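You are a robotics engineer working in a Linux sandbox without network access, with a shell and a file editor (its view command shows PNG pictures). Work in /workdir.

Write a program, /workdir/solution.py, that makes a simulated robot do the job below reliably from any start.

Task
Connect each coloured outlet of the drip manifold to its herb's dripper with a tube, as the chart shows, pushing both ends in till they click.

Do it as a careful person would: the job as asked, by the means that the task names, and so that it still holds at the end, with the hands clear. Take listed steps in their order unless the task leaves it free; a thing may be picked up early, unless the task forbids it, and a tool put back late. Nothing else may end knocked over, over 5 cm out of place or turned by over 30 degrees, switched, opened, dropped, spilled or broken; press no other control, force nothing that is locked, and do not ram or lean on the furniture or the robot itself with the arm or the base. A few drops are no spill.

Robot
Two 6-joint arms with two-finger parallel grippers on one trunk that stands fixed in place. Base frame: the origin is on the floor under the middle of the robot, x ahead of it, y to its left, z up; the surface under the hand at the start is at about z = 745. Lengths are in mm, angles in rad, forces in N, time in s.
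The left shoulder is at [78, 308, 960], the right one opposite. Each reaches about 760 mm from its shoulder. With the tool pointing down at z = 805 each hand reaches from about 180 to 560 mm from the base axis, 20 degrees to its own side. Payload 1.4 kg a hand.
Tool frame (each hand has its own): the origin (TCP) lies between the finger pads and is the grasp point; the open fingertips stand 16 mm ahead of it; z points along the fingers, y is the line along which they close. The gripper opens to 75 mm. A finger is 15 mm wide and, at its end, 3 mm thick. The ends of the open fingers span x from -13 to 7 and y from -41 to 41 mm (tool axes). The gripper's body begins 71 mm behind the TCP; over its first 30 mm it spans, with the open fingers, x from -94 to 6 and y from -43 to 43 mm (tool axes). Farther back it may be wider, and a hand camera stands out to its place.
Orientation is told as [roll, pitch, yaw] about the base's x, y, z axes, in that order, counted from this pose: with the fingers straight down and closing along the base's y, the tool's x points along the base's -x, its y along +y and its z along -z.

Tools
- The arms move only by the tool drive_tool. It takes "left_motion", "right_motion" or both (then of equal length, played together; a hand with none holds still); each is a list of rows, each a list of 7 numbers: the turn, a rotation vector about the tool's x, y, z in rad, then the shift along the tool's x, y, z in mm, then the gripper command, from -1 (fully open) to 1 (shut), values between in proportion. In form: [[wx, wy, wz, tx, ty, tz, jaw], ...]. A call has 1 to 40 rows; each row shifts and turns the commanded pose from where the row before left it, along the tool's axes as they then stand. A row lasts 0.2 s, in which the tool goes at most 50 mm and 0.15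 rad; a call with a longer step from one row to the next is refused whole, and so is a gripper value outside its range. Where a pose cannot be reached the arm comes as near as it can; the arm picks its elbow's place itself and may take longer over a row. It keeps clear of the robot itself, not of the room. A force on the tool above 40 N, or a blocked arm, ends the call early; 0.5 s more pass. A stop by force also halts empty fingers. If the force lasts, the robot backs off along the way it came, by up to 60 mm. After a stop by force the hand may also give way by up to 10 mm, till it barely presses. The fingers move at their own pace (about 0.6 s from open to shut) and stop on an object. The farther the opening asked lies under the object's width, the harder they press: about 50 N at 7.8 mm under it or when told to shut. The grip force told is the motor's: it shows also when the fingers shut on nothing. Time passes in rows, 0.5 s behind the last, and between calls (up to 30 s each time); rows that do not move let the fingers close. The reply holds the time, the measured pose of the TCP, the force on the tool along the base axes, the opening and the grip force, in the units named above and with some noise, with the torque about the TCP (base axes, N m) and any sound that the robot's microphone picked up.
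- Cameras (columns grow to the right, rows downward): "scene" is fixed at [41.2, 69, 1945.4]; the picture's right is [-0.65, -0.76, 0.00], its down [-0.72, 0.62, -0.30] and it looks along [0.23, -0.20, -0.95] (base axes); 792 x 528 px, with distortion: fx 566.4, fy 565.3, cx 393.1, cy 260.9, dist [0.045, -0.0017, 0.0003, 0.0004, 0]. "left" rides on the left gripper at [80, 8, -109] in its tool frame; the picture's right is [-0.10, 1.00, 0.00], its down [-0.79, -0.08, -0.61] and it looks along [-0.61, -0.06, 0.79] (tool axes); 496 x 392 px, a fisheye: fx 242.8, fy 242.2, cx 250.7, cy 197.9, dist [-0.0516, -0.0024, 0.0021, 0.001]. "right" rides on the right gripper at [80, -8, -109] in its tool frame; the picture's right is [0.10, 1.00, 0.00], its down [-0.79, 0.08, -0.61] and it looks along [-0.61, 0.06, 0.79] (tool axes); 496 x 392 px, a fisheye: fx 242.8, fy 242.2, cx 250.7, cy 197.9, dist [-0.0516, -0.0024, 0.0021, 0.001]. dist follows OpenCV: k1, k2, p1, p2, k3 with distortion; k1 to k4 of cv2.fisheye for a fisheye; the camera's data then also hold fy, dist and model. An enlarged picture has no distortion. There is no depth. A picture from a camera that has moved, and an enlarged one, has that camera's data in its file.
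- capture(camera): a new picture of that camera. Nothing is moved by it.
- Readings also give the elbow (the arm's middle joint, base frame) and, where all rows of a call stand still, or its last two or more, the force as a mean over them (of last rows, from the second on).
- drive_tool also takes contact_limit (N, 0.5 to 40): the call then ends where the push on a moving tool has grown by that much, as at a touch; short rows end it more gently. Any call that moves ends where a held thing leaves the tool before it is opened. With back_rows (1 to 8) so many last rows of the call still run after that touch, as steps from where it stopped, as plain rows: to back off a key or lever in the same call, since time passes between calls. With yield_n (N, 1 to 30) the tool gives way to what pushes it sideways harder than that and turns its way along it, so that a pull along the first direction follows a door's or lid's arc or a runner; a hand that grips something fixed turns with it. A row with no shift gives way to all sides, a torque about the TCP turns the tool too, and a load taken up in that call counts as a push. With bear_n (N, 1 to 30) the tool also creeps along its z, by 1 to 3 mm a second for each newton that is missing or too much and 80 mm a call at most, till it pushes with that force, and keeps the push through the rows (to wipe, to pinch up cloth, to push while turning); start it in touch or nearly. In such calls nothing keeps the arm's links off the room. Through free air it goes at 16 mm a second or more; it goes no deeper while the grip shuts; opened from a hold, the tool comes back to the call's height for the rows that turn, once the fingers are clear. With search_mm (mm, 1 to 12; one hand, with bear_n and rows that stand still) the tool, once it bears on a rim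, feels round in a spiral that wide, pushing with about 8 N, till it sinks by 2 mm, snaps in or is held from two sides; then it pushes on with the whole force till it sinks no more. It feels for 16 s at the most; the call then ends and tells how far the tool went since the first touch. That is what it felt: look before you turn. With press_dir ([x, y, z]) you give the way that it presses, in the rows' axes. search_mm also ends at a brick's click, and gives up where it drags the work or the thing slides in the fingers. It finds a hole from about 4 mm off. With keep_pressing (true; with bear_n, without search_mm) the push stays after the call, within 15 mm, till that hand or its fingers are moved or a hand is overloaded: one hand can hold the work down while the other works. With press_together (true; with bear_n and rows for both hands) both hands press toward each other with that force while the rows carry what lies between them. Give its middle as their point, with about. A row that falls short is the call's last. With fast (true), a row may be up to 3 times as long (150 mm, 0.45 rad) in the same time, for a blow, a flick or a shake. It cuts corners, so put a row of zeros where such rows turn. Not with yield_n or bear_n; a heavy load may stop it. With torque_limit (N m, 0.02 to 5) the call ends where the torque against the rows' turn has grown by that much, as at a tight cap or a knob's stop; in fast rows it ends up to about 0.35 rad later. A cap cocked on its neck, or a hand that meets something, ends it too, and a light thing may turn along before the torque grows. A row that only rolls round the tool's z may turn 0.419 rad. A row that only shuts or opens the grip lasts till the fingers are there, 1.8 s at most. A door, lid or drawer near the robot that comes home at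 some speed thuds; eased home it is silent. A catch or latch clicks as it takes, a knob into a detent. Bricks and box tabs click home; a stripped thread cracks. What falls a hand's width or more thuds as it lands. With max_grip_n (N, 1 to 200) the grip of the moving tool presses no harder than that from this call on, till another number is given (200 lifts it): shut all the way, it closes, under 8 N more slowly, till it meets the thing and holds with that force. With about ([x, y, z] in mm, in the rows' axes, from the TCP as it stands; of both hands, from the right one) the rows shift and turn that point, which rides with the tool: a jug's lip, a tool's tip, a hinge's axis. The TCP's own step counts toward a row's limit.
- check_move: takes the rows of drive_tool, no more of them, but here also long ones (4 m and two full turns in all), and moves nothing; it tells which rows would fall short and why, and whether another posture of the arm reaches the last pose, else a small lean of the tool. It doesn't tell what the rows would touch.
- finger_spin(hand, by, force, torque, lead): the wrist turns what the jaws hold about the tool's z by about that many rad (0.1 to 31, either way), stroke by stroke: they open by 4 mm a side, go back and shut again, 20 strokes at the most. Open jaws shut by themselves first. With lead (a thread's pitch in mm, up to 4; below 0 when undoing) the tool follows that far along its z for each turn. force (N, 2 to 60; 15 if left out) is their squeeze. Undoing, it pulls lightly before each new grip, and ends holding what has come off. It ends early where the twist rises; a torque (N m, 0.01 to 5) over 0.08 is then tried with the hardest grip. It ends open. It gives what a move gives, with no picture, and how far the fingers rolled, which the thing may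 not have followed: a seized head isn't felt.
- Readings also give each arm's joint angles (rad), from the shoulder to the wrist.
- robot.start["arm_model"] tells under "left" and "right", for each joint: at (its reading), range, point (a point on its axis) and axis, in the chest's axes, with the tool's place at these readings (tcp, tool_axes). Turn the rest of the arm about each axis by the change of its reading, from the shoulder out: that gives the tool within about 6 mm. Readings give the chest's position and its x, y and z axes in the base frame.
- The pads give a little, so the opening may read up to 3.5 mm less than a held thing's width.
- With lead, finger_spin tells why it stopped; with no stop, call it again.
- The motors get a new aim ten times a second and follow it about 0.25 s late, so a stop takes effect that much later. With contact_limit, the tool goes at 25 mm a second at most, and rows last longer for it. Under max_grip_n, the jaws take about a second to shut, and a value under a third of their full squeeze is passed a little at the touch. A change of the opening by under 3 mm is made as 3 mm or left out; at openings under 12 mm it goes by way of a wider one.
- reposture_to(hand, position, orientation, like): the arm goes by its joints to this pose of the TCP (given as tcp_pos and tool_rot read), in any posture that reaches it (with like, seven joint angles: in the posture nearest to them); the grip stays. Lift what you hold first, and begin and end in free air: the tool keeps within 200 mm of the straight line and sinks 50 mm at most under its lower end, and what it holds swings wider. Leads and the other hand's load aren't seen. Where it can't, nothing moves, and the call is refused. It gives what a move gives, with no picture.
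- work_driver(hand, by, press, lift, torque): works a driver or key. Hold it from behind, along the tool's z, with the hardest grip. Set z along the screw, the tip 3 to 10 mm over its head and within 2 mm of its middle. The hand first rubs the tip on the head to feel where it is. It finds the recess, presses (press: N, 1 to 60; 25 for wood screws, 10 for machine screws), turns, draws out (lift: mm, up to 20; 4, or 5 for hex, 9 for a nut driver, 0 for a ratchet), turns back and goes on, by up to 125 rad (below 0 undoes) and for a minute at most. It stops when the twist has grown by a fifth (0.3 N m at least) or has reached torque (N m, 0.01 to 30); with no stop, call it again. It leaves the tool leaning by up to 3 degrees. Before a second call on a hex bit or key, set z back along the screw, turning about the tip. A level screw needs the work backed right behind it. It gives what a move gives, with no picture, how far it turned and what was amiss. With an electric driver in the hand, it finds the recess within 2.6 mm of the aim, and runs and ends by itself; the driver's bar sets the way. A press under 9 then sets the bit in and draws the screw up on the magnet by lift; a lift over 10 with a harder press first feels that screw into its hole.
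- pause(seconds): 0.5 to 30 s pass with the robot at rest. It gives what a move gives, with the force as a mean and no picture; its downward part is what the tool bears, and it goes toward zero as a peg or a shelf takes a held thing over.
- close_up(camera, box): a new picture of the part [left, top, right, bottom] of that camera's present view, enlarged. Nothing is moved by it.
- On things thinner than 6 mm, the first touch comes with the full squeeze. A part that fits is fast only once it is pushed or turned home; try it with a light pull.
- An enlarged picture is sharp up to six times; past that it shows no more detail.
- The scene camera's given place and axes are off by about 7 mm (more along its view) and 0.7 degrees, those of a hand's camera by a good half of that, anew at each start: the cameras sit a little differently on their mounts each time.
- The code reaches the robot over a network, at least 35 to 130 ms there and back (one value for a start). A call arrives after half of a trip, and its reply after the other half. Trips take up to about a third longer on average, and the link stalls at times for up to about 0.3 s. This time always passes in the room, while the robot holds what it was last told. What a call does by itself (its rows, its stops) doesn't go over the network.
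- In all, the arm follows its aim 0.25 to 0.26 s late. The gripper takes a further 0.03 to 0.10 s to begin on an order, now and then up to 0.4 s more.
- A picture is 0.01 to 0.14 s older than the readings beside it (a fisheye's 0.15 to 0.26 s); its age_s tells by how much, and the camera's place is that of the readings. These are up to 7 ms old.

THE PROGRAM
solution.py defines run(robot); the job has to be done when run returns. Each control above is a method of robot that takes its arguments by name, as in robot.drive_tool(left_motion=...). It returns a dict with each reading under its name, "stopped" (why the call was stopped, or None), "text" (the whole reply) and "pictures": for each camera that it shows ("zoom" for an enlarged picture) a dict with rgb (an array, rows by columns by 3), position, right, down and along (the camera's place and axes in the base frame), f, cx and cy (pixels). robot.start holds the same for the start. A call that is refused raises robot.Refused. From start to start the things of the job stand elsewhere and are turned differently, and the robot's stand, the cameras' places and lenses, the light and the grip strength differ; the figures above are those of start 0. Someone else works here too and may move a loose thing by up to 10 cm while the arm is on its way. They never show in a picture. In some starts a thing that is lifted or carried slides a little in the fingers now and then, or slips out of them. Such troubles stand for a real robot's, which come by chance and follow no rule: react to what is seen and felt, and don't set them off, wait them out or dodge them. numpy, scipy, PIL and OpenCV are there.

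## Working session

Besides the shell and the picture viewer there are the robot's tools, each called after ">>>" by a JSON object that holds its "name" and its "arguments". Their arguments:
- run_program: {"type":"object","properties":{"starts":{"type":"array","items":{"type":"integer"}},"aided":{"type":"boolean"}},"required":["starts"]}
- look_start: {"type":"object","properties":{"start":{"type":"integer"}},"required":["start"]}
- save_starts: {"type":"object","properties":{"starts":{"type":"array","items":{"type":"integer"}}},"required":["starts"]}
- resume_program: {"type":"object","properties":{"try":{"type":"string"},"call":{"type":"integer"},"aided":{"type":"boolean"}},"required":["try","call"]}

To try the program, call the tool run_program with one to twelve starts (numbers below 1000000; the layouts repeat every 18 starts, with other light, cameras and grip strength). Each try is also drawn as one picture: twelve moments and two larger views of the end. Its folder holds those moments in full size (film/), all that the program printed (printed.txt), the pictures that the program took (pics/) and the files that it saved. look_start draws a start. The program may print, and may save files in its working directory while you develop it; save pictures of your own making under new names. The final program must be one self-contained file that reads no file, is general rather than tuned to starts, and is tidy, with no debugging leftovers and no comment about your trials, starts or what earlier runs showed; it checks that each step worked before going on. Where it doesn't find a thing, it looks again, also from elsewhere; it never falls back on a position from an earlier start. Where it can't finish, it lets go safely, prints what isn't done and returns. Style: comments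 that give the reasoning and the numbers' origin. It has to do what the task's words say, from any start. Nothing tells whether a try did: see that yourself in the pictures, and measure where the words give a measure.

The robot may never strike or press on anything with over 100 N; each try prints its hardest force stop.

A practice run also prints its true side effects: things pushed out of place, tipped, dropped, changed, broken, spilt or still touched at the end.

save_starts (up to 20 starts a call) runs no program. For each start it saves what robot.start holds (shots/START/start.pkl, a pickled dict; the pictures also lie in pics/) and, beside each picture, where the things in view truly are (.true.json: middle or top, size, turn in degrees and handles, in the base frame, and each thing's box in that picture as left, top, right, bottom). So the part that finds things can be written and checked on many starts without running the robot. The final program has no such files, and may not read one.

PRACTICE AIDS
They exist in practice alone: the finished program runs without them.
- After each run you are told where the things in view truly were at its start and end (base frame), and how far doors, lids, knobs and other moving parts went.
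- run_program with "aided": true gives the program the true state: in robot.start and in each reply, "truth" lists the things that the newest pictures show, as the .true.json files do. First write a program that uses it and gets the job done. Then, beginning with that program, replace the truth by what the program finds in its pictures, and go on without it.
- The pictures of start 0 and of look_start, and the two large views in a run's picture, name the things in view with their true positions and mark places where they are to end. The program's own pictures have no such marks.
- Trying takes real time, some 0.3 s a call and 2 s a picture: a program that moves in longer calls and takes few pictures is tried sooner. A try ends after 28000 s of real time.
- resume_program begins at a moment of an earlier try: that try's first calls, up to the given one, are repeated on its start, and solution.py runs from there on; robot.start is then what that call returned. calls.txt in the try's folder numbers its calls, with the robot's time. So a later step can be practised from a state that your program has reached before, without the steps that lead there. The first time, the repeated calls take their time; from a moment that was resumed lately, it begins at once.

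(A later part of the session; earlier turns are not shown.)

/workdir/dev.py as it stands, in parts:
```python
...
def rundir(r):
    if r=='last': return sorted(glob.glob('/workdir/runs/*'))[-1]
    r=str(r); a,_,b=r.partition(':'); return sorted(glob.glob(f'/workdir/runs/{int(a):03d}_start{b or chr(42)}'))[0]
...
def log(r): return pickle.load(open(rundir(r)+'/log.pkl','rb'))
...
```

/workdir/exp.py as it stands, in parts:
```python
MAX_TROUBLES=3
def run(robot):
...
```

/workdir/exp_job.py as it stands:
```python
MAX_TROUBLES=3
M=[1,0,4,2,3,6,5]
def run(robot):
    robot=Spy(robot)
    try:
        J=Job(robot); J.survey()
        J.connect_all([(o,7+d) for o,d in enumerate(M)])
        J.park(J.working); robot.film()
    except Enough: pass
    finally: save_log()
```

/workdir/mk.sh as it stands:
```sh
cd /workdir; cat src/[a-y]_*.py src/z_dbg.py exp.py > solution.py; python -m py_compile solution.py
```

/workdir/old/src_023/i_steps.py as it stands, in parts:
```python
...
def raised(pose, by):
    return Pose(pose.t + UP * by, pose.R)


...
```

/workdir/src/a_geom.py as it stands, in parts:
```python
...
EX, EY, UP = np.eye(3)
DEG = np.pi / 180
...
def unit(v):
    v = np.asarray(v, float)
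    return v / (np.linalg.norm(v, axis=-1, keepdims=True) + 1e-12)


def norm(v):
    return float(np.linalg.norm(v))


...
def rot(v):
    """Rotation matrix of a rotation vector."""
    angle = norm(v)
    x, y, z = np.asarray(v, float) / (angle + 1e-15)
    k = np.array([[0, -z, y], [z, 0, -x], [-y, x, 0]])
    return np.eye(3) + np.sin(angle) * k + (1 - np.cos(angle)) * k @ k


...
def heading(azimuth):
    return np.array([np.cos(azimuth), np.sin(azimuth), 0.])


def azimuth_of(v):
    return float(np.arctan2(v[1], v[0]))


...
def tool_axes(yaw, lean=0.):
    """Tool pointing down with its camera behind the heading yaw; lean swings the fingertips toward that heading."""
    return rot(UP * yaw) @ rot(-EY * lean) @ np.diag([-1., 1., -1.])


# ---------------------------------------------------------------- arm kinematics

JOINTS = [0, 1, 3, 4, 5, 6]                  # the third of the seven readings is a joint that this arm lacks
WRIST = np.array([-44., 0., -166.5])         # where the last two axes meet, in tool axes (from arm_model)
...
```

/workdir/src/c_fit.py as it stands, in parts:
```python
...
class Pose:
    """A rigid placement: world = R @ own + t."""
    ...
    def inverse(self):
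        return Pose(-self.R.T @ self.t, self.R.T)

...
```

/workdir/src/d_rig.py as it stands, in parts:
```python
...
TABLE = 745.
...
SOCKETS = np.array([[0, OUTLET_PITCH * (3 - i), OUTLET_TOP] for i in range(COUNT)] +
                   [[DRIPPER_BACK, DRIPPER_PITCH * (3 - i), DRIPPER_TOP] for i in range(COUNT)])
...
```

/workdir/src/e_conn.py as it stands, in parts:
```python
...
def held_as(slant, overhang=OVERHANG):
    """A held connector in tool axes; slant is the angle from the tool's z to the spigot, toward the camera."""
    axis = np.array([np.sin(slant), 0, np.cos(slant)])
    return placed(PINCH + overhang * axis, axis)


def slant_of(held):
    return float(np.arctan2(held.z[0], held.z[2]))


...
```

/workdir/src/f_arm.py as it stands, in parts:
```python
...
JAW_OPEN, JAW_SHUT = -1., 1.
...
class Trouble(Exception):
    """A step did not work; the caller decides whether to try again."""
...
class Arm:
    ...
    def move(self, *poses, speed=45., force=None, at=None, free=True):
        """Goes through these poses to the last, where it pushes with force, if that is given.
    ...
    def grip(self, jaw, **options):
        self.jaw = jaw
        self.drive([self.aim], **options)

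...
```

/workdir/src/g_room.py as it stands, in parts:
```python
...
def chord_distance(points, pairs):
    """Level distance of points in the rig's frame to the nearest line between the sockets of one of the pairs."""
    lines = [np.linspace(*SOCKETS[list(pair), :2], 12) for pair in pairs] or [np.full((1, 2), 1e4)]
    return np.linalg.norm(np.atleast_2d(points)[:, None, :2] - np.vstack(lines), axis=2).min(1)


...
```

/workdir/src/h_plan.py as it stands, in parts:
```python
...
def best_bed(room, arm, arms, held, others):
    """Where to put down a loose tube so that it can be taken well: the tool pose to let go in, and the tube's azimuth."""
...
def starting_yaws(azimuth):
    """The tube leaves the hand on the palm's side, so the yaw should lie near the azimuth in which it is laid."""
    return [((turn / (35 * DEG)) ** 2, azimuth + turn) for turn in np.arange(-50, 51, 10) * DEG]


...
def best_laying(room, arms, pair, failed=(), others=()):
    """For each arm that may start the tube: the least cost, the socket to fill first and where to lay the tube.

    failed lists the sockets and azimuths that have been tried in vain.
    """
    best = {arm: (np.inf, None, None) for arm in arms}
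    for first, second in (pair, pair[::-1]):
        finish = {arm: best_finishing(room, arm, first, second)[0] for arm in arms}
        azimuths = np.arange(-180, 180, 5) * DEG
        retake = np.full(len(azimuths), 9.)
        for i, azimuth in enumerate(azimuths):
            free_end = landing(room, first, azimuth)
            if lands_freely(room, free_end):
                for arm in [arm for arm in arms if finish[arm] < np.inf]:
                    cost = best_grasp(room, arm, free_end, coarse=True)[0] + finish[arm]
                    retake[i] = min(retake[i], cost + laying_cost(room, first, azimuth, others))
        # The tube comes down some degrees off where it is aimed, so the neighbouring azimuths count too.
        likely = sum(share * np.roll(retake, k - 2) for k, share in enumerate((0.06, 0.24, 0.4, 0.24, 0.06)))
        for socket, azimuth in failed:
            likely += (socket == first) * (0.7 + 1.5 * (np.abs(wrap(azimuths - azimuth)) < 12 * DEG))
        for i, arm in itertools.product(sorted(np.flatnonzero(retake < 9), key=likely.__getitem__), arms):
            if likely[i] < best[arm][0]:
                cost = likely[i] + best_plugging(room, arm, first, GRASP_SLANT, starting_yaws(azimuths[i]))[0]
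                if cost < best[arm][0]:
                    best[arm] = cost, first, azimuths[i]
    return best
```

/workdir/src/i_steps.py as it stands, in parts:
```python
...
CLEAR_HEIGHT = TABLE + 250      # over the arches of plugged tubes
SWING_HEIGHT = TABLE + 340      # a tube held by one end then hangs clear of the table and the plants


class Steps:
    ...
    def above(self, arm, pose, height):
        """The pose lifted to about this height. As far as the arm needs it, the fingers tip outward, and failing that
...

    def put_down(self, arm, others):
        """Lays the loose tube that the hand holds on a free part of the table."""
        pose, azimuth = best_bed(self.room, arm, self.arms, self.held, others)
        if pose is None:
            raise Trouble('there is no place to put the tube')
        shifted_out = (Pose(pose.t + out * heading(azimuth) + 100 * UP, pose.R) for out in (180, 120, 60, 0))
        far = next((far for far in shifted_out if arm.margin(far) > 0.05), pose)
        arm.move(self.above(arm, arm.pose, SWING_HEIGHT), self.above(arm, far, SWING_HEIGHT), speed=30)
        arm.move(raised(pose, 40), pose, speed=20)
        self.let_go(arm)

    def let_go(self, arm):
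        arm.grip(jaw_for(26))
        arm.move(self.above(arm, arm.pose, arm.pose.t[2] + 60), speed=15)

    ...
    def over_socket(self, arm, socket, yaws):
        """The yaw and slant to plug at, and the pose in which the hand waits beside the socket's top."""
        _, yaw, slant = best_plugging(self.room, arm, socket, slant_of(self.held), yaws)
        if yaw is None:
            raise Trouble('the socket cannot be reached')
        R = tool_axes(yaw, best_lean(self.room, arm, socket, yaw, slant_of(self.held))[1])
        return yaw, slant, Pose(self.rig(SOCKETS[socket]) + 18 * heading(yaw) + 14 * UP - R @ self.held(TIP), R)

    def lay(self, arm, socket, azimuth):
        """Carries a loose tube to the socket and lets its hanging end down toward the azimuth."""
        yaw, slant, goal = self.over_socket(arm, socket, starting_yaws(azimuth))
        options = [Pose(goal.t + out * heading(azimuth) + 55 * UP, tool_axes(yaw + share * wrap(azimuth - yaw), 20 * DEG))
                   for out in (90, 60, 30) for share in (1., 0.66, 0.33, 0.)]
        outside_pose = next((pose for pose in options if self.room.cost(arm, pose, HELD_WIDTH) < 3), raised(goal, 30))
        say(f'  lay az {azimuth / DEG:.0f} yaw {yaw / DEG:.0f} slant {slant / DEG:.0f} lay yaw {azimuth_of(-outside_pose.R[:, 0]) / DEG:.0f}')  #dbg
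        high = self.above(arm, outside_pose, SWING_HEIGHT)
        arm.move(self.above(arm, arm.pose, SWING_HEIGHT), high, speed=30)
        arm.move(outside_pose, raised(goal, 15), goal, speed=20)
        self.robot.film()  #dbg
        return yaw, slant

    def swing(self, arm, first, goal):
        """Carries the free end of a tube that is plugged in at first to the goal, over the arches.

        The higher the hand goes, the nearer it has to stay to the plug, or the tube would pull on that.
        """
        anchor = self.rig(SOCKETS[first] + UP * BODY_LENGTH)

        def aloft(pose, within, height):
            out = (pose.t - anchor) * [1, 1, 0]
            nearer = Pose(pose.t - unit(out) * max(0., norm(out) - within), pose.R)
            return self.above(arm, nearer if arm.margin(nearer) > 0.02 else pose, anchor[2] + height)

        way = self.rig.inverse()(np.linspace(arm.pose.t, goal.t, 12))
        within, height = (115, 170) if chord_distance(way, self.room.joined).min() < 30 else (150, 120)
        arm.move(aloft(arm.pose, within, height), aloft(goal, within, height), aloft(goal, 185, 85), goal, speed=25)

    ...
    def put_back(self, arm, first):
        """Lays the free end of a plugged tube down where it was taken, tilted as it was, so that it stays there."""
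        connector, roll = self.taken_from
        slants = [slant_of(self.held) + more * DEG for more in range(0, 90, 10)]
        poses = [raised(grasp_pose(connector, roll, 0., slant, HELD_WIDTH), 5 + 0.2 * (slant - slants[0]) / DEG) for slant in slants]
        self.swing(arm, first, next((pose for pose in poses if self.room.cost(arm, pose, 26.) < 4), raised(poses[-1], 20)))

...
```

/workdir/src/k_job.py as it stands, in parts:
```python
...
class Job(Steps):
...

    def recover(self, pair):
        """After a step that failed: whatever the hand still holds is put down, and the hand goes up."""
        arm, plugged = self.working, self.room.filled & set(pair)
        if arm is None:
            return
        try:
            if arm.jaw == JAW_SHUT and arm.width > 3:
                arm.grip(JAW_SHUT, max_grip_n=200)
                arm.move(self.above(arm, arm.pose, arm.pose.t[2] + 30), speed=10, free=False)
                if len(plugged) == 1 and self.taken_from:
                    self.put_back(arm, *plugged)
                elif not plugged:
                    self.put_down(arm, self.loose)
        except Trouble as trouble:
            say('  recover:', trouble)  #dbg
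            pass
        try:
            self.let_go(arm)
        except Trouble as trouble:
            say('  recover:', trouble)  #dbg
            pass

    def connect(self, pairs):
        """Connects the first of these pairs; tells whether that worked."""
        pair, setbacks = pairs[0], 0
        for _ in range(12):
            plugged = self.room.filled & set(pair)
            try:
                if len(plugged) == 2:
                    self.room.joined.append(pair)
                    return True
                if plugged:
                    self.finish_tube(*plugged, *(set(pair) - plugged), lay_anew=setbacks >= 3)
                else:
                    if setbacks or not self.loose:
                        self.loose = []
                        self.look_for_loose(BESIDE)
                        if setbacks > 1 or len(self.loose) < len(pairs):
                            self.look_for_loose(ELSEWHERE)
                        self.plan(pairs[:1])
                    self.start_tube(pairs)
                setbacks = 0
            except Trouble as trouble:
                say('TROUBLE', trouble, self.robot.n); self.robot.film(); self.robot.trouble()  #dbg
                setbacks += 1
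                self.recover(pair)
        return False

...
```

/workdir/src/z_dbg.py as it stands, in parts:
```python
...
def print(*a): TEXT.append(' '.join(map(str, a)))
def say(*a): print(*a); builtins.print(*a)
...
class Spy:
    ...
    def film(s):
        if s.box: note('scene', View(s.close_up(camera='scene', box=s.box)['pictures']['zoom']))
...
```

View /workdir/v/a.png

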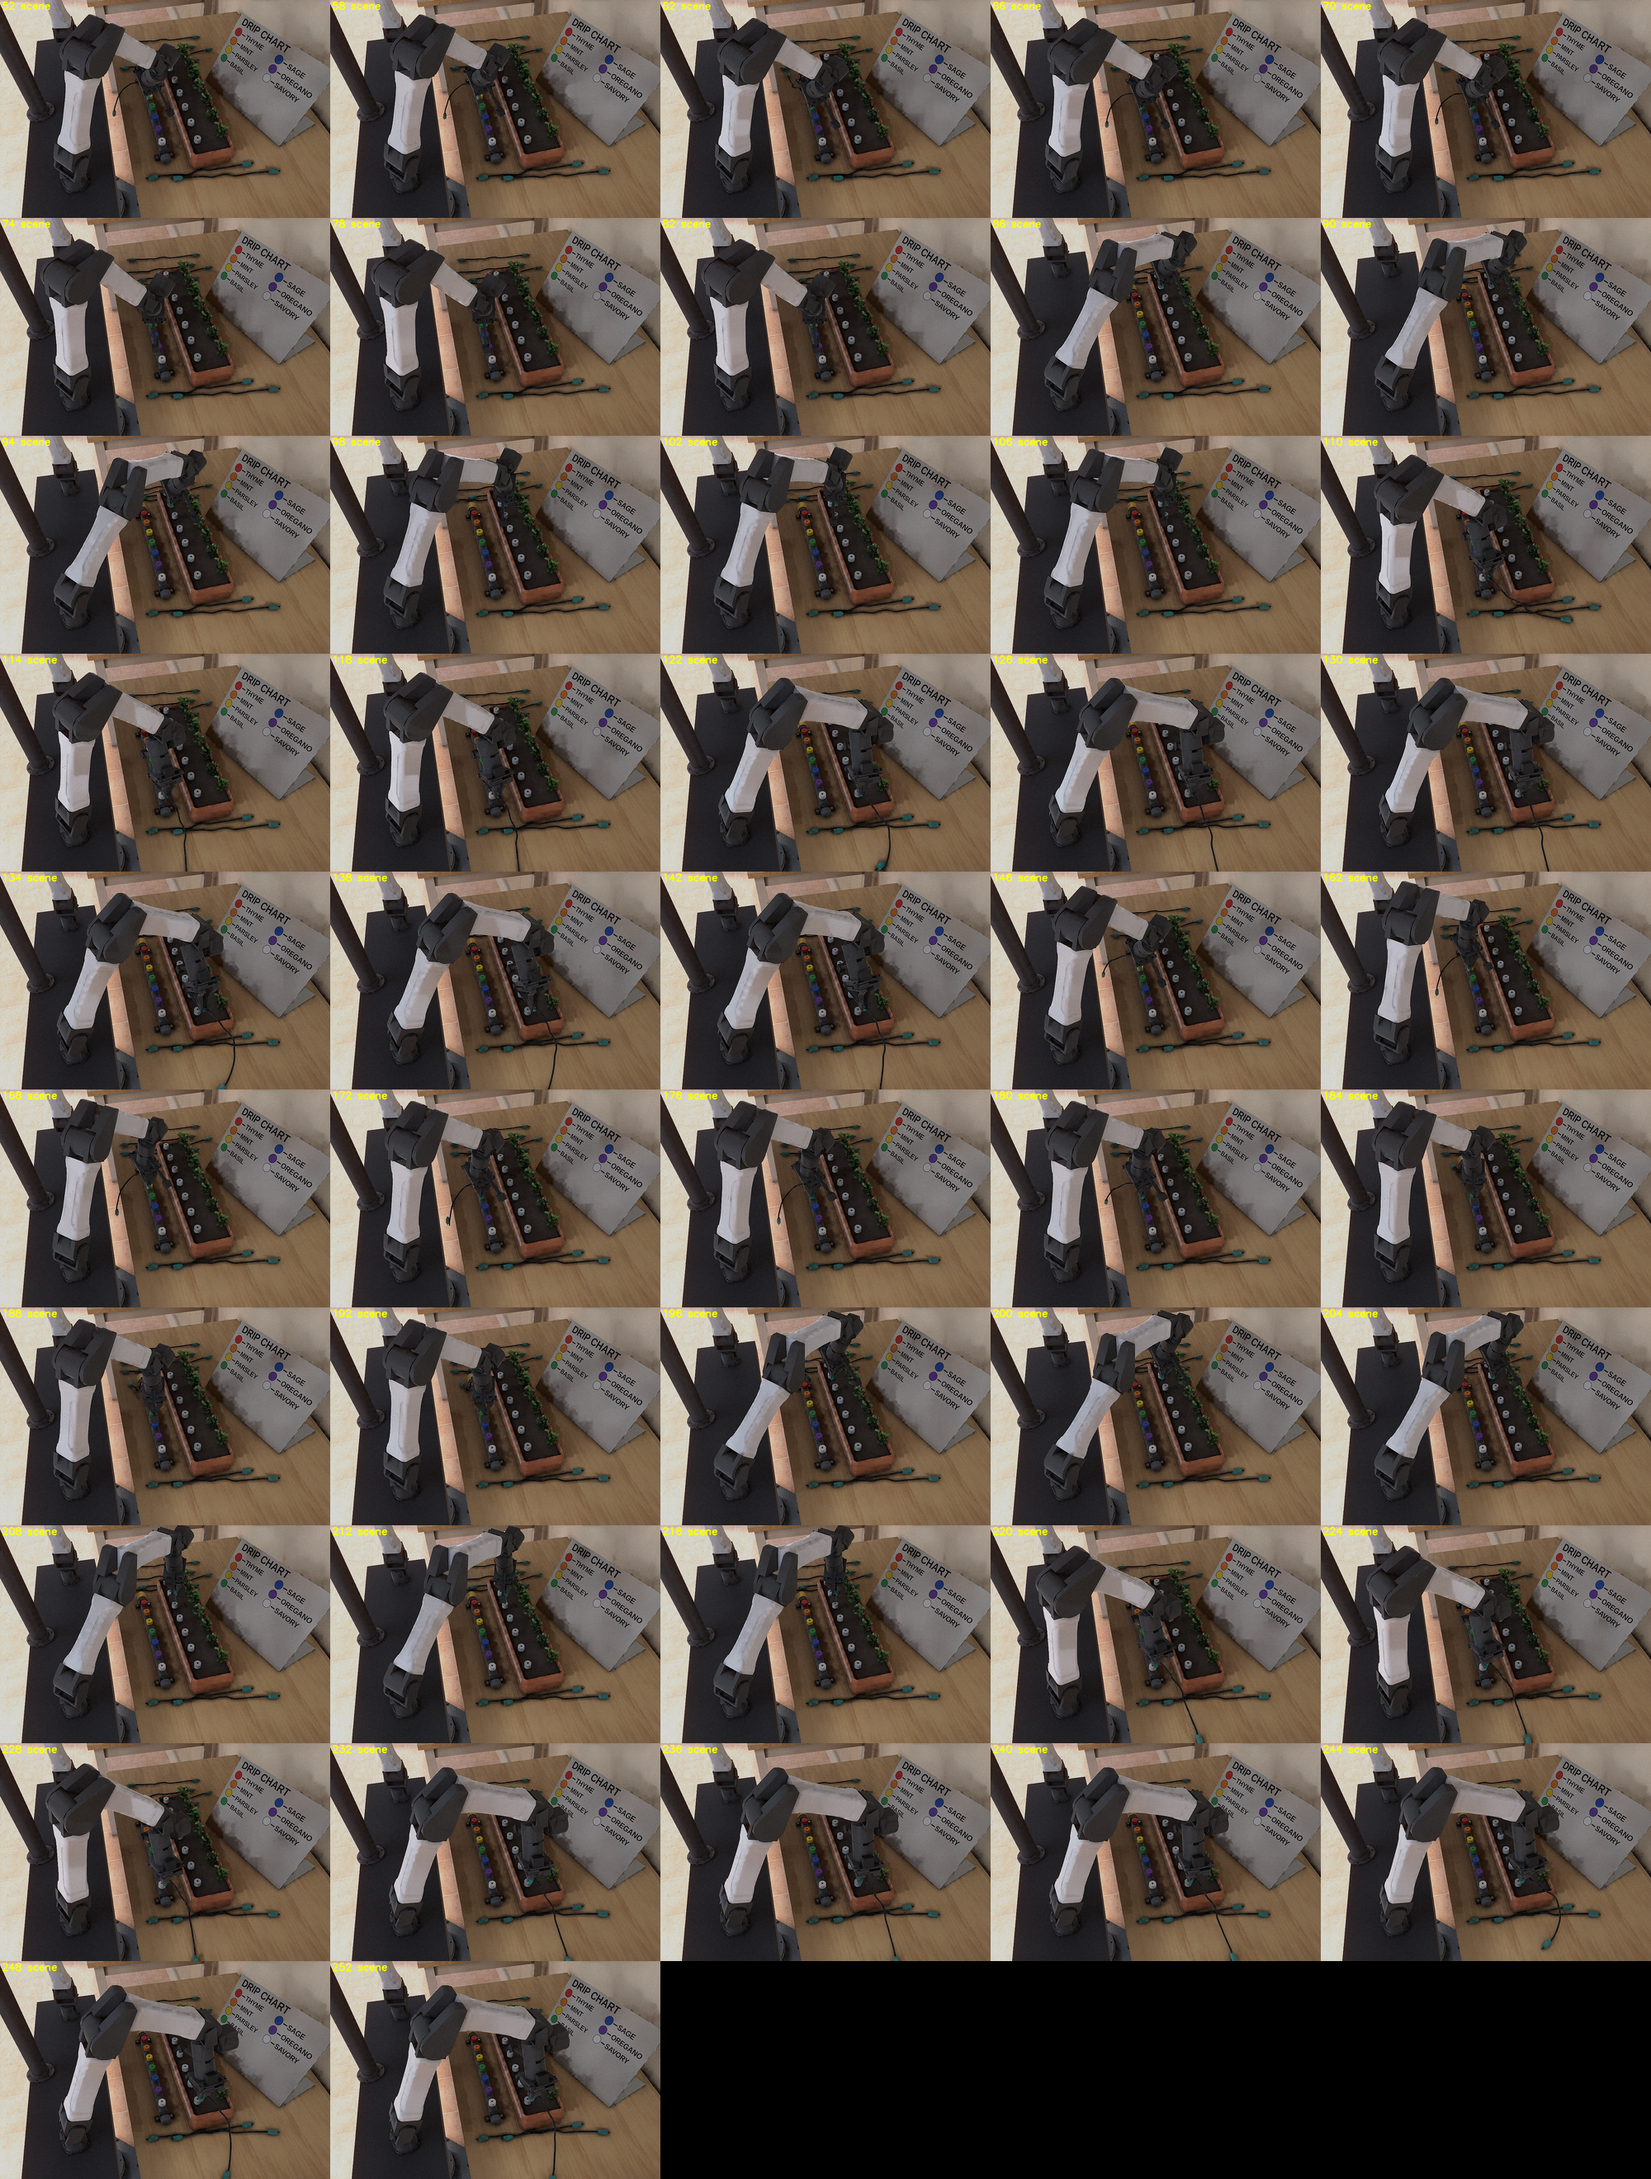

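```bash
cd /workdir; python - <<'E'
exec(open('dev.py').read())
L=log('29:2'); txt=[l for l in open(rundir('29:2')+'/dbg.txt') if 'none' in l.lower() and ('got' in l or 'hang' in l)]
caps=[i for i,(n,k,r) in enumerate(L) if n=='capture' and k['camera']=='scene'][1:]
rig=Pose([330,0,745],rot(UP*0*DEG))
for i,l in zip(caps,txt):
    r=L[i][2]; T=[t for t in r['truth'] if t['name']=='drip tube']; t=max(T,key=lambda t:t['top_z'])
    p=L[i-1][2]; h=np.array(p['right_tcp_pos']); C=np.array(t['corners']); e=C[np.linalg.norm(C-h,axis=1).argmax()]
    m=re.match(r's(\d+)',l); o=rig(SOCKETS[int(m[1])]) if m else h; d=e-o
    print(i,l.strip()[:-5],'r',round(norm(d[:2])),'az',round(azimuth_of(d)/DEG),'z',e[2],'dz',round(d[2]), 'x',e[0]-330, np.round(np.array(p['right_tool_rot'])/DEG) if not m else '')
E
```

```text
49 hang 340 r 155 az 113 z 881.0 dz -209 x -124.0 [-24. -43. 118.]
51 s3 az 108 dy 0 out 180 hang got 180: r 197 az 136 z 665.0 dz -132 x -143.0 
55 hang 530 r 121 az 124 z 1060.0 dz -212 x -129.0 [-65. -54. 150.]
57 s3 az 108 dy 0 out 180 hang got 180: r 190 az 139 z 660.0 dz -137 x -144.0 
61 s4 az 108 dy 0 out 90 old got 90: r 291 az 102 z 761.0 dz -36 x -61.0 
65 s4 az 108 dy 0 out 150 new got 150: r 194 az 138 z 661.0 dz -136 x -143.0 
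69 s4 az 108 dy 0 out 210 new got 210: r 204 az 135 z 664.0 dz -133 x -143.0 
73 s4 az 108 dy -30 out 90 old got 90: r 286 az 103 z 760.0 dz -37 x -65.0 
77 s4 az 108 dy -30 out 150 new got 150: r 291 az 96 z 760.0 dz -37 x -32.0 
81 s4 az 108 dy -30 out 210 new got 210: r 290 az 98 z 759.0 dz -38 x -40.0 
85 s9 az 108 dy 0 out 90 old got 90: r 236 az 117 z 771.0 dz -74 x -1.0 
89 s9 az 108 dy 0 out 150 new got 150: r 247 az 117 z 776.0 dz -69 x -9.0 
93 s9 az 108 dy 0 out 210 new got 210: r 277 az 112 z 766.0 dz -79 x 2.0 
97 s9 az 70 dy 0 out 90 old got 90: r 215 az 66 z 892.0 dz 47 x 192.0 
101 s9 az 70 dy 0 out 150 new got 150: r 275 az 79 z 770.0 dz -75 x 156.0 
105 s9 az 70 dy 0 out 210 new got 182: r 276 az 72 z 771.0 dz -74 x 190.0 
109 s6 az -100 dy 25 out 90 old got 90: r 284 az -43 z 752.0 dz -45 x 209.0 
113 s6 az -100 dy 25 out 150 new got 150: r 293 az -89 z 754.0 dz -43 x 5.0 
117 s6 az -100 dy 25 out 210 new got 210: r 292 az -87 z 753.0 dz -44 x 14.0 
121 s13 az -90 dy 0 out 90 old got 90: r 217 az -85 z 753.0 dz -92 x 125.0 
125 s13 az -90 dy 0 out 150 new got 150: r 278 az -87 z 761.0 dz -84 x 120.0 
129 s13 az -90 dy 0 out 210 new got 210: r 278 az -86 z 761.0 dz -84 x 122.0 
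133 s13 az -110 dy 30 out 90 old got 90: r 227 az -86 z 762.0 dz -83 x 122.0 
137 s13 az -110 dy 30 out 150 new got 150: r 249 az -94 z 764.0 dz -81 x 89.0 
141 s13 az -110 dy 30 out 210 new got 210: r 254 az -93 z 765.0 dz -80 x 93.0 
145 s3 az 108 dy 0 out 180 new got 180: r 229 az 128 z 680.0 dz -117 x -142.0 
159 hang 340 r 101 az 129 z 889.0 dz -202 x -124.0 [-19. -39. 115.]
161 s3 az 108 dy 0 out 180 hang got 180: r 167 az 147 z 668.0 dz -129 x -141.0 
165 hang 530 r 110 az 138 z 1079.0 dz -197 x -141.0 [-66. -53. 150.]
167 s3 az 108 dy 0 out 180 hang got 180: r 161 az 150 z 666.0 dz -131 x -140.0 
171 s4 az 108 dy 0 out 90 old got 90: r 167 az 148 z 668.0 dz -129 x -142.0 
175 s4 az 108 dy 0 out 150 new got 150: r 165 az 148 z 666.0 dz -131 x -140.0 
179 s4 az 108 dy 0 out 210 new got 210: r 214 az 129 z 692.0 dz -105 x -136.0 
183 s4 az 108 dy -30 out 90 old got 90: r 272 az 98 z 763.0 dz -34 x -38.0 
187 s4 az 108 dy -30 out 150 new got 150: r 271 az 100 z 763.0 dz -34 x -47.0 
191 s4 az 108 dy -30 out 210 new got 210: r 273 az 99 z 763.0 dz -34 x -42.0 
195 s9 az 108 dy 0 out 90 old got 90: r 190 az 117 z 779.0 dz -66 x 19.0 
199 s9 az 108 dy 0 out 150 new got 150: r 231 az 119 z 773.0 dz -72 x -7.0 
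203 s9 az 108 dy 0 out 210 new got 210: r 228 az 116 z 772.0 dz -73 x 6.0 
207 s9 az 70 dy 0 out 90 old got 90: r 238 az 89 z 779.0 dz -66 x 109.0 
211 s9 az 70 dy 0 out 150 new got 150: r 235 az 84 z 778.0 dz -67 x 128.0 
215 s9 az 70 dy 0 out 210 new got 210: r 242 az 84 z 778.0 dz -67 x 132.0 
219 s6 az -100 dy 25 out 90 old got 90: r 267 az -73 z 760.0 dz -37 x 78.0 
223 s6 az -100 dy 25 out 150 new got 150: r 263 az -73 z 759.0 dz -38 x 75.0 
227 s6 az -100 dy 25 out 210 new got 210: r 258 az -81 z 759.0 dz -38 x 42.0 
231 s13 az -90 dy 0 out 90 old got 90: r 241 az -78 z 767.0 dz -78 x 157.0 
235 s13 az -90 dy 0 out 150 new got 150: r 238 az -79 z 766.0 dz -79 x 151.0 
239 s13 az -90 dy 0 out 210 new got 210: r 238 az -73 z 766.0 dz -79 x 174.0 
243 s13 az -110 dy 30 out 90 old got 90: r 189 az -75 z 765.0 dz -80 x 155.0 
247 s13 az -110 dy 30 out 150 new got 150: r 219 az -82 z 764.0 dz -81 x 136.0 
251 s13 az -110 dy 30 out 210 new got 210: r 228 az -87 z 766.0 dz -79 x 116.0 
```

```bash
cd /workdir; python - <<'E'
def sub(f,a,b,n=1):
    s=open(f).read(); assert a in s,(f,a); open(f,'w').write(s.replace(a,b,n))
def block(f,a,b,new):
    s=open(f).read(); i=s.index(a); j=s.index(b,i); open(f,'w').write(s[:i]+new+s[j:])
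f='src/i_steps.py'
sub(f,"SWING_HEIGHT = TABLE + 340      # a tube held by one end then hangs clear of the table and the plants\n",
"HANGING = 250.                  # so far a tube that is held by one end hangs down from the hand\n")
block(f,"    def put_down(self","    def let_go(self",'''    def lower_toward(self, arm, goal, azimuth, reach):
        """Carries a loose tube to the goal so that it trails from there toward the azimuth.

        The hanging end is set down up to reach mm away, a bit too far, and drawn in: that leaves the tube straight.
        """
        R = goal.R @ rot(EY * max(0., lean_of(goal.R) - 20 * DEG))
        slant = slant_of(self.held)      # at a small slant the palm turns the tube aside
        leaving = -held_as(np.copysign(max(abs(slant), 55 * DEG), slant)).z
        for out in np.arange(reach, 180, -20):
            spot = far = Pose([*(goal.t + out * heading(azimuth))[:2], TABLE], R)
            for _ in range(3):
                hanging_out = np.interp(abs(slant) / DEG, [30, 75], [100, 150]) * unit(far.R @ leaving * [1, 1, 0])
                far = self.above(arm, Pose(spot.t - hanging_out, R), TABLE + HANGING + 20)
            if self.rig.inverse()(spot.t)[0] > -70 and norm((far.t + hanging_out - spot.t)[:2]) < 10:
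                break
        way = self.rig.inverse()(np.linspace(arm.pose.t, far.t, 12))
        height = TABLE + HANGING + (230 if chord_distance(way, self.room.joined).min() < 110 else 90)
        say(f'  lower out {out:.0f} height {height - TABLE:.0f} far', self.rig.inverse()(far.t))  #dbg
        arm.move(self.above(arm, arm.pose, height), self.above(arm, far, height), speed=30)
        arm.move(far, speed=15)
        self.robot.pause(seconds=1.)      # the tube stops swinging
        halfway = Pose(goal.t + 0.4 * (far.t - goal.t) * [1, 1, 0], R)
        arm.move(self.above(arm, halfway, goal.t[2] + 65), raised(goal, 15), goal, speed=20)

    def put_down(self, arm, others):
        """Lays the loose tube that the hand holds on a free part of the table."""
        pose, azimuth = best_bed(self.room, arm, self.arms, self.held, others)
        if pose is None:
            raise Trouble('there is no place to put the tube')
        self.lower_toward(arm, pose, azimuth, 340)
        self.let_go(arm)

''')
block(f,"    def lay(self","    def swing(self",'''    def lay(self, arm, socket, azimuth):
        """Carries a loose tube to the socket and lets its hanging end down toward the azimuth."""
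        yaw, slant, goal = self.over_socket(arm, socket, starting_yaws(azimuth))
        say(f'  lay az {azimuth / DEG:.0f} yaw {yaw / DEG:.0f} slant {slant / DEG:.0f}')  #dbg
        self.lower_toward(arm, goal, azimuth, 300)
        self.robot.film()  #dbg
        return yaw, slant

''')
sub('src/a_geom.py','''

# ---------------------------------------------------------------- arm kinematics''','''

def lean_of(R):
    return float(np.arctan2(-R[2, 0], -R[2, 2]))


# ---------------------------------------------------------------- arm kinematics''')
f='src/h_plan.py'
sub(f,"[((turn / (35 * DEG)) ** 2, azimuth + turn) for turn in np.arange(-50, 51, 10) * DEG]","[((turn / (25 * DEG)) ** 2, azimuth + turn) for turn in np.arange(-40, 41, 10) * DEG]")
sub(f,"""        likely = sum(share * np.roll(retake, k - 2) for k, share in enumerate((0.06, 0.24, 0.4, 0.24, 0.06)))""",
"""        shares = (0.04, 0.12, 0.21, 0.26, 0.21, 0.12, 0.04)      # a spread of 7 degrees
        likely = sum(share * np.roll(retake, k - 3) for k, share in enumerate(shares))""")
f='src/k_job.py'
block(f,"    def recover(self","    def connect(self",'''    def recover(self, pair):
        """After a step that failed: whatever the hand still holds is put down, and the hand goes up.

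        A loose tube is let go on the table only: dropped, it might end on the floor.
        """
        arm, plugged = self.working, self.room.filled & set(pair)
        for _ in range(4 if arm else 0):
            try:
                if arm.jaw == JAW_SHUT and arm.width > 3 and len(plugged) < 2:
                    arm.grip(JAW_SHUT, max_grip_n=200)
                    arm.move(self.above(arm, arm.pose, arm.pose.t[2] + 30), speed=10, free=False)
                    if not plugged:
                        return self.put_down(arm, self.loose)
                    if self.taken_from:
                        self.put_back(arm, *plugged)
                return self.let_go(arm)
            except Trouble as trouble:
                say('  recover:', trouble)  #dbg
                self.taken_from = None

''')
E
python - <<'E'
exec(open('/workdir/dev.py').read())
print(lean_of(tool_axes(1.,0.3)), lean_of(tool_axes(1.,0.6)@rot(EY*0.2)))
E
cat t13.py
```

```text
0.29999999999999893 0.3999999999999999
exec(open('/workdir/dev.py').read())
from multiprocessing import Pool
class R: pass
RIG=[(284,-194),(284,-154),(338,-2),(328,-200),(328,-196),(268,-190),(379,48),(280,-248),(328,2),(282,-128),(326,0),(242,-104),(330,4),(329,98),(230,-172),(334,-10),(282,-142),(274,-154)]
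M=[1,0,4,2,3,6,5]
def one(s):
    r=R(); r.start=start(s); arms=[Arm(r,h) for h in HANDS]; cal=Calibration(Pose([*RIG[s],745])); room=Room(cal); t=time.time()
    for a in arms: a.calibration=cal
    out=f'{s} {RIG[s]}'
    for o in (4,3,2,0,6,1,5):
        pair=(o,7+M[o]); b=best_laying(room,arms,pair)
        a=min(b,key=lambda a:b[a][0]); c,f,z=b[a]; other=max(v[0] for v in b.values())
        if f is None: out+=f'\n   {o}: none'
        else:
            c1,y1,_=best_plugging(room,a,f,GRASP_SLANT,starting_yaws(z)); sec=sum(pair)-f; e=landing(room,f,z)
            a2=min(arms,key=lambda a:best_grasp(room,a,e)[0]+best_finishing(room,a,f,sec)[0]); c2,y2,_=best_finishing(room,a2,f,sec)
            out+=f'\n   {o}: {c:.1f} ({other:.1f}) {a.hand[0]} {"O" if f<7 else "D"} az {z/DEG:.0f} yaw {wrap(y1)/DEG:.0f} [{c1:.1f}] -> {a2.hand[0]} g{best_grasp(room,a2,e)[0]:.1f} yaw {wrap(y2)/DEG:.0f} [{c2:.1f}] need {tube_needed(room,f,sec,y2):.0f}'
        room.filled|=set(pair); room.joined.append(pair)
    return out+f'  t={time.time()-t:.0f}'
with Pool(2) as P:
    for o in P.map(one,list(map(int,sys.argv[1:]))): print(o)
```

```bash
cd /workdir; python t13.py 0 2 6 11 13 14 7 3; sed -i 's/MAX_TROUBLES=3/MAX_TROUBLES=5/' exp_job.py; cp exp_job.py exp.py; sh mk.sh; python -m py_compile solution.py && echo ok
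```

```text
0 (284, -194)
   4: 2.0 (3.3) r O az -95 yaw -85 [0.3] -> r g0.7 yaw -82 [0.3] need 173
   3: 4.3 (inf) r O az 105 yaw 95 [0.8] -> l g0.1 yaw -95 [0.1] need 150
   2: 4.5 (9.4) r D az -115 yaw -95 [0.9] -> r g0.4 yaw -61 [1.6] need 139
   0: 0.2 (1.7) r O az 75 yaw 75 [0.1] -> l g0.0 yaw -131 [0.2] need 152
   6: 1.1 (inf) r D az -110 yaw -110 [0.7] -> r g0.2 yaw 61 [0.1] need 139
   1: 2.5 (5.5) r D az 100 yaw 100 [0.0] -> r g1.1 yaw -4 [1.1] need 166
   5: 0.9 (inf) r D az -115 yaw -115 [0.0] -> r g0.3 yaw -56 [0.5] need 125  t=7
2 (338, -2)
   4: 0.4 (2.1) l O az -95 yaw -95 [0.0] -> r g0.0 yaw 118 [0.4] need 201
   3: 3.9 (7.8) r O az 105 yaw 95 [0.8] -> l g0.0 yaw -115 [0.0] need 124
   2: 4.2 (6.2) l D az -115 yaw -105 [1.5] -> r g0.1 yaw -41 [0.9] need 139
   0: 0.7 (0.8) r O az 90 yaw 80 [0.3] -> l g0.1 yaw -121 [0.2] need 166
   6: 0.6 (0.9) l O az -95 yaw -85 [0.2] -> r g0.0 yaw 121 [0.2] need 166
   1: 0.7 (inf) l D az 90 yaw 90 [0.1] -> l g0.1 yaw 56 [0.3] need 125
   5: 0.7 (inf) r D az -90 yaw -90 [0.1] -> r g0.1 yaw -56 [0.4] need 125  t=8
6 (379, 48)
   4: 2.3 (3.2) l O az -95 yaw -95 [0.0] -> l g1.9 yaw -112 [0.1] need 131
   3: 3.9 (6.3) r O az 105 yaw 95 [0.8] -> l g0.0 yaw -115 [0.0] need 124
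   2: 4.4 (6.4) l D az -110 yaw -100 [1.6] -> r g0.1 yaw 29 [0.8] need 223
   0: 1.0 (2.9) l O az 90 yaw 80 [0.3] -> l g0.2 yaw -111 [0.3] need 180
   6: 0.4 (0.6) l O az -85 yaw -85 [0.1] -> r g0.0 yaw 111 [0.3] need 180
   1: 0.6 (inf) l D az 95 yaw 95 [0.0] -> l g0.1 yaw 56 [0.3] need 125
   5: 0.7 (inf) r D az -85 yaw -85 [0.2] -> r g0.1 yaw -56 [0.4] need 125  t=8
11 (242, -104)
   4: 1.4 (3.4) l O az -90 yaw -90 [0.2] -> r g0.3 yaw 128 [0.3] need 187
   3: 7.3 (14.1) r D az 110 yaw 110 [0.0] -> l g1.1 yaw -95 [3.8] need 257
   2: 5.7 (7.0) l D az -115 yaw -105 [1.6] -> r g0.1 yaw 29 [2.5] need 223
   0: 0.8 (2.0) r D az 110 yaw 110 [0.0] -> l g0.0 yaw -1 [0.8] need 90
   6: 2.0 (5.6) r D az -95 yaw -95 [1.2] -> r g0.3 yaw 91 [0.5] need 180
   1: 2.2 (4.9) r D az 100 yaw 100 [0.0] -> l g0.0 yaw -24 [2.2] need 196
   5: 2.3 (inf) r D az -110 yaw -100 [0.2] -> r g0.3 yaw -66 [1.8] need 132  t=11
13 (329, 98)
   4: 1.9 (3.2) l O az -95 yaw -95 [0.0] -> r g0.0 yaw 98 [1.8] need 227
   3: 4.0 (6.4) r O az 105 yaw 95 [0.8] -> l g0.0 yaw -115 [0.0] need 124
   2: 3.5 (4.7) l D az -115 yaw -115 [0.1] -> r g0.1 yaw 29 [2.1] need 223
   0: 1.4 (inf) l D az 100 yaw 100 [1.2] -> l g0.1 yaw -31 [0.1] need 100
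   6: 0.2 (0.6) l D az -115 yaw -115 [0.0] -> r g0.0 yaw 61 [0.1] need 139
   1: 0.7 (inf) l D az 100 yaw 100 [0.0] -> l g0.2 yaw 56 [0.3] need 125
   5: 2.0 (3.0) r D az -85 yaw -85 [1.4] -> r g0.1 yaw -56 [0.6] need 125  t=8
14 (230, -172)
   4: 6.0 (7.9) l O az -90 yaw -90 [0.0] -> r g1.0 yaw -72 [0.3] need 187
   3: 6.1 (inf) r D az 110 yaw 110 [0.0] -> l g1.1 yaw 25 [1.3] need 106
   2: 6.0 (inf) r D az -110 yaw -90 [1.4] -> r g0.2 yaw 29 [2.5] need 223
   0: 1.9 (2.9) r D az 110 yaw 110 [0.0] -> l g0.0 yaw -41 [1.8] need 112
   6: 3.1 (inf) r D az -105 yaw -105 [0.9] -> r g0.4 yaw 21 [1.7] need 90
   1: 3.6 (8.1) r D az 120 yaw 120 [0.0] -> r g1.9 yaw -4 [1.2] need 166
   5: 3.2 (inf) r D az -125 yaw -115 [0.2] -> r g0.3 yaw 34 [2.7] need 211  t=10
7 (280, -248)
   4: 2.5 (inf) r O az -100 yaw -90 [0.2] -> r g0.9 yaw -82 [0.2] need 173
   3: 5.2 (inf) r O az 105 yaw 95 [0.8] -> l g0.2 yaw -65 [1.3] need 194
   2: 4.5 (9.5) r D az -110 yaw -100 [0.3] -> r g0.5 yaw -41 [1.9] need 139
   0: 0.2 (2.6) r D az 110 yaw 110 [0.0] -> l g0.0 yaw -81 [0.2] need 166
   6: 0.4 (inf) r D az -115 yaw -115 [0.1] -> r g0.3 yaw 51 [0.1] need 125
   1: 1.7 (4.7) r D az 105 yaw 105 [0.0] -> r g0.7 yaw -4 [0.5] need 166
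   5: 1.2 (inf) r D az -125 yaw -125 [0.0] -> r g0.2 yaw 14 [0.9] need 181  t=8
3 (328, -200)
   4: 1.2 (4.8) r O az -95 yaw -85 [0.2] -> r g0.6 yaw -82 [0.2] need 173
   3: 4.3 (10.6) r D az 140 yaw 130 [0.6] -> r g0.6 yaw 45 [0.2] need 106
   2: 3.5 (9.1) r D az -110 yaw -100 [0.6] -> r g0.1 yaw 29 [0.9] need 223
   0: 0.1 (0.6) r D az 110 yaw 110 [0.0] -> l g0.0 yaw -61 [0.1] need 139
   6: 0.9 (inf) r D az -110 yaw -110 [0.6] -> r g0.1 yaw 11 [0.0] need 93
   1: 0.7 (3.7) r D az 120 yaw 120 [0.0] -> l g0.0 yaw 46 [0.7] need 127
   5: 0.6 (inf) r D az -115 yaw -115 [0.0] -> r g0.2 yaw 24 [0.3] need 196  t=8
ok
```

```bash
cd /workdir && ls && wc -l src/*.py exp.py && cat mk.sh && cat exp.py && cat src/z_dbg.py
```

```text
__pycache__
dev.py
exp.py
exp_job.py
exp_lay.py
mk.sh
mont.py
old
pics
runs
shots
sn.py
sn2.py
solution.py
src
start0
t1.py
t10.py
t11.py
t12.py
t13.py
t14.py
t15.py
t16.py
t17.py
t18.py
t19.py
t2.py
t3.py
t4.py
t5.py
t6.py
t7.py
t8.py
t9.py
v
   133 src/a_geom.py
    74 src/b_cam.py
   104 src/c_fit.py
   140 src/d_rig.py
   292 src/e_conn.py
   254 src/f_arm.py
   110 src/g_room.py
   238 src/h_plan.py
   373 src/i_steps.py
   251 src/k_job.py
    38 src/z_dbg.py
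    10 exp.py
  2017 total
cd /workdir; cat src/[a-y]_*.py src/z_dbg.py exp.py > solution.py; python -m py_compile solution.py
MAX_TROUBLES=5
M=[1,0,4,2,3,6,5]
def run(robot):
    robot=Spy(robot)
    try:
        J=Job(robot); J.survey()
        J.connect_all([(o,7+d) for o,d in enumerate(M)])
        J.park(J.working); robot.film()
    except Enough: pass
    finally: save_log()

import pickle, time as _time
np.set_printoptions(precision=1, suppress=True, linewidth=200)
LOG = []; NOTES = []; TEXT = []
import builtins
def print(*a): TEXT.append(' '.join(map(str, a)))
def say(*a): print(*a); builtins.print(*a)
class Enough(Exception): pass
class Spy:
    def __init__(s, robot, pics=False):
        s._r = robot; s.start = robot.start; s.Refused = robot.Refused; s._pics = pics; s.truth = []; s.n = 0; s.t = 0; s.box = None; s.grip = None; s.troubles = 0
        LOG.append(('start', {}, dict(robot.start)))
    def __getattr__(s, name):
        def f(**k):
            r = getattr(s._r, name)(**k); s.n += 1; s.t = r.get('time', s.t)
            if 'truth' in r: s.truth = r['truth']
            if 'left_gripper_force' in r: s.grip = (r['left_gripper_force'], r['right_gripper_force'])
            LOG.append((name, k, {a: b for a, b in r.items() if s._pics or a != 'pictures'}))
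            odd = [f'{a}={b}' for a, b in r.items() if (a == 'stopped' and b) or not (a.startswith(('left_', 'right_', 'chest')) or a in ('stopped', 'text', 'pictures', 'time', 'truth') or 'allow a turn' in a)]
            odd = [o for o in odd if not o.startswith(('taken', 'stopped in row')) and 'times; it has' not in o]
            if odd and name != 'check_move': print('     #', s.n, str(odd)[:260])
            return r
        return f
    def film(s):
        if s.box: note('scene', View(s.close_up(camera='scene', box=s.box)['pictures']['zoom']))
    def trouble(s):
        s.troubles += 1
        if s.troubles > MAX_TROUBLES: raise Enough()
    def near(s, p):
        c = [t for t in s.truth if 'conn' in t['name']]
        if not c: return None
        t = min(c, key=lambda t: norm(np.array(t['centre']) - p)); return t['centre'], t.get('yaw'), t.get('tilt')
def note(tag, view, **k):
    d = dict(view.__dict__); d.pop('soft'); d['rgb'] = cv2.imencode('.png', view.rgb)[1]
    NOTES.append((tag, len(LOG) - 1, d, {a: ((b.t, b.R) if isinstance(b, Pose) else [(c.t, c.R) for c in b] if a == 'conns' else b) for a, b in k.items()}))
def save_log():
    open('dbg.txt', 'w').write('\n'.join(TEXT))
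    pickle.dump(LOG, open('log.pkl', 'wb')); pickle.dump(NOTES, open('notes.pkl', 'wb'))
```

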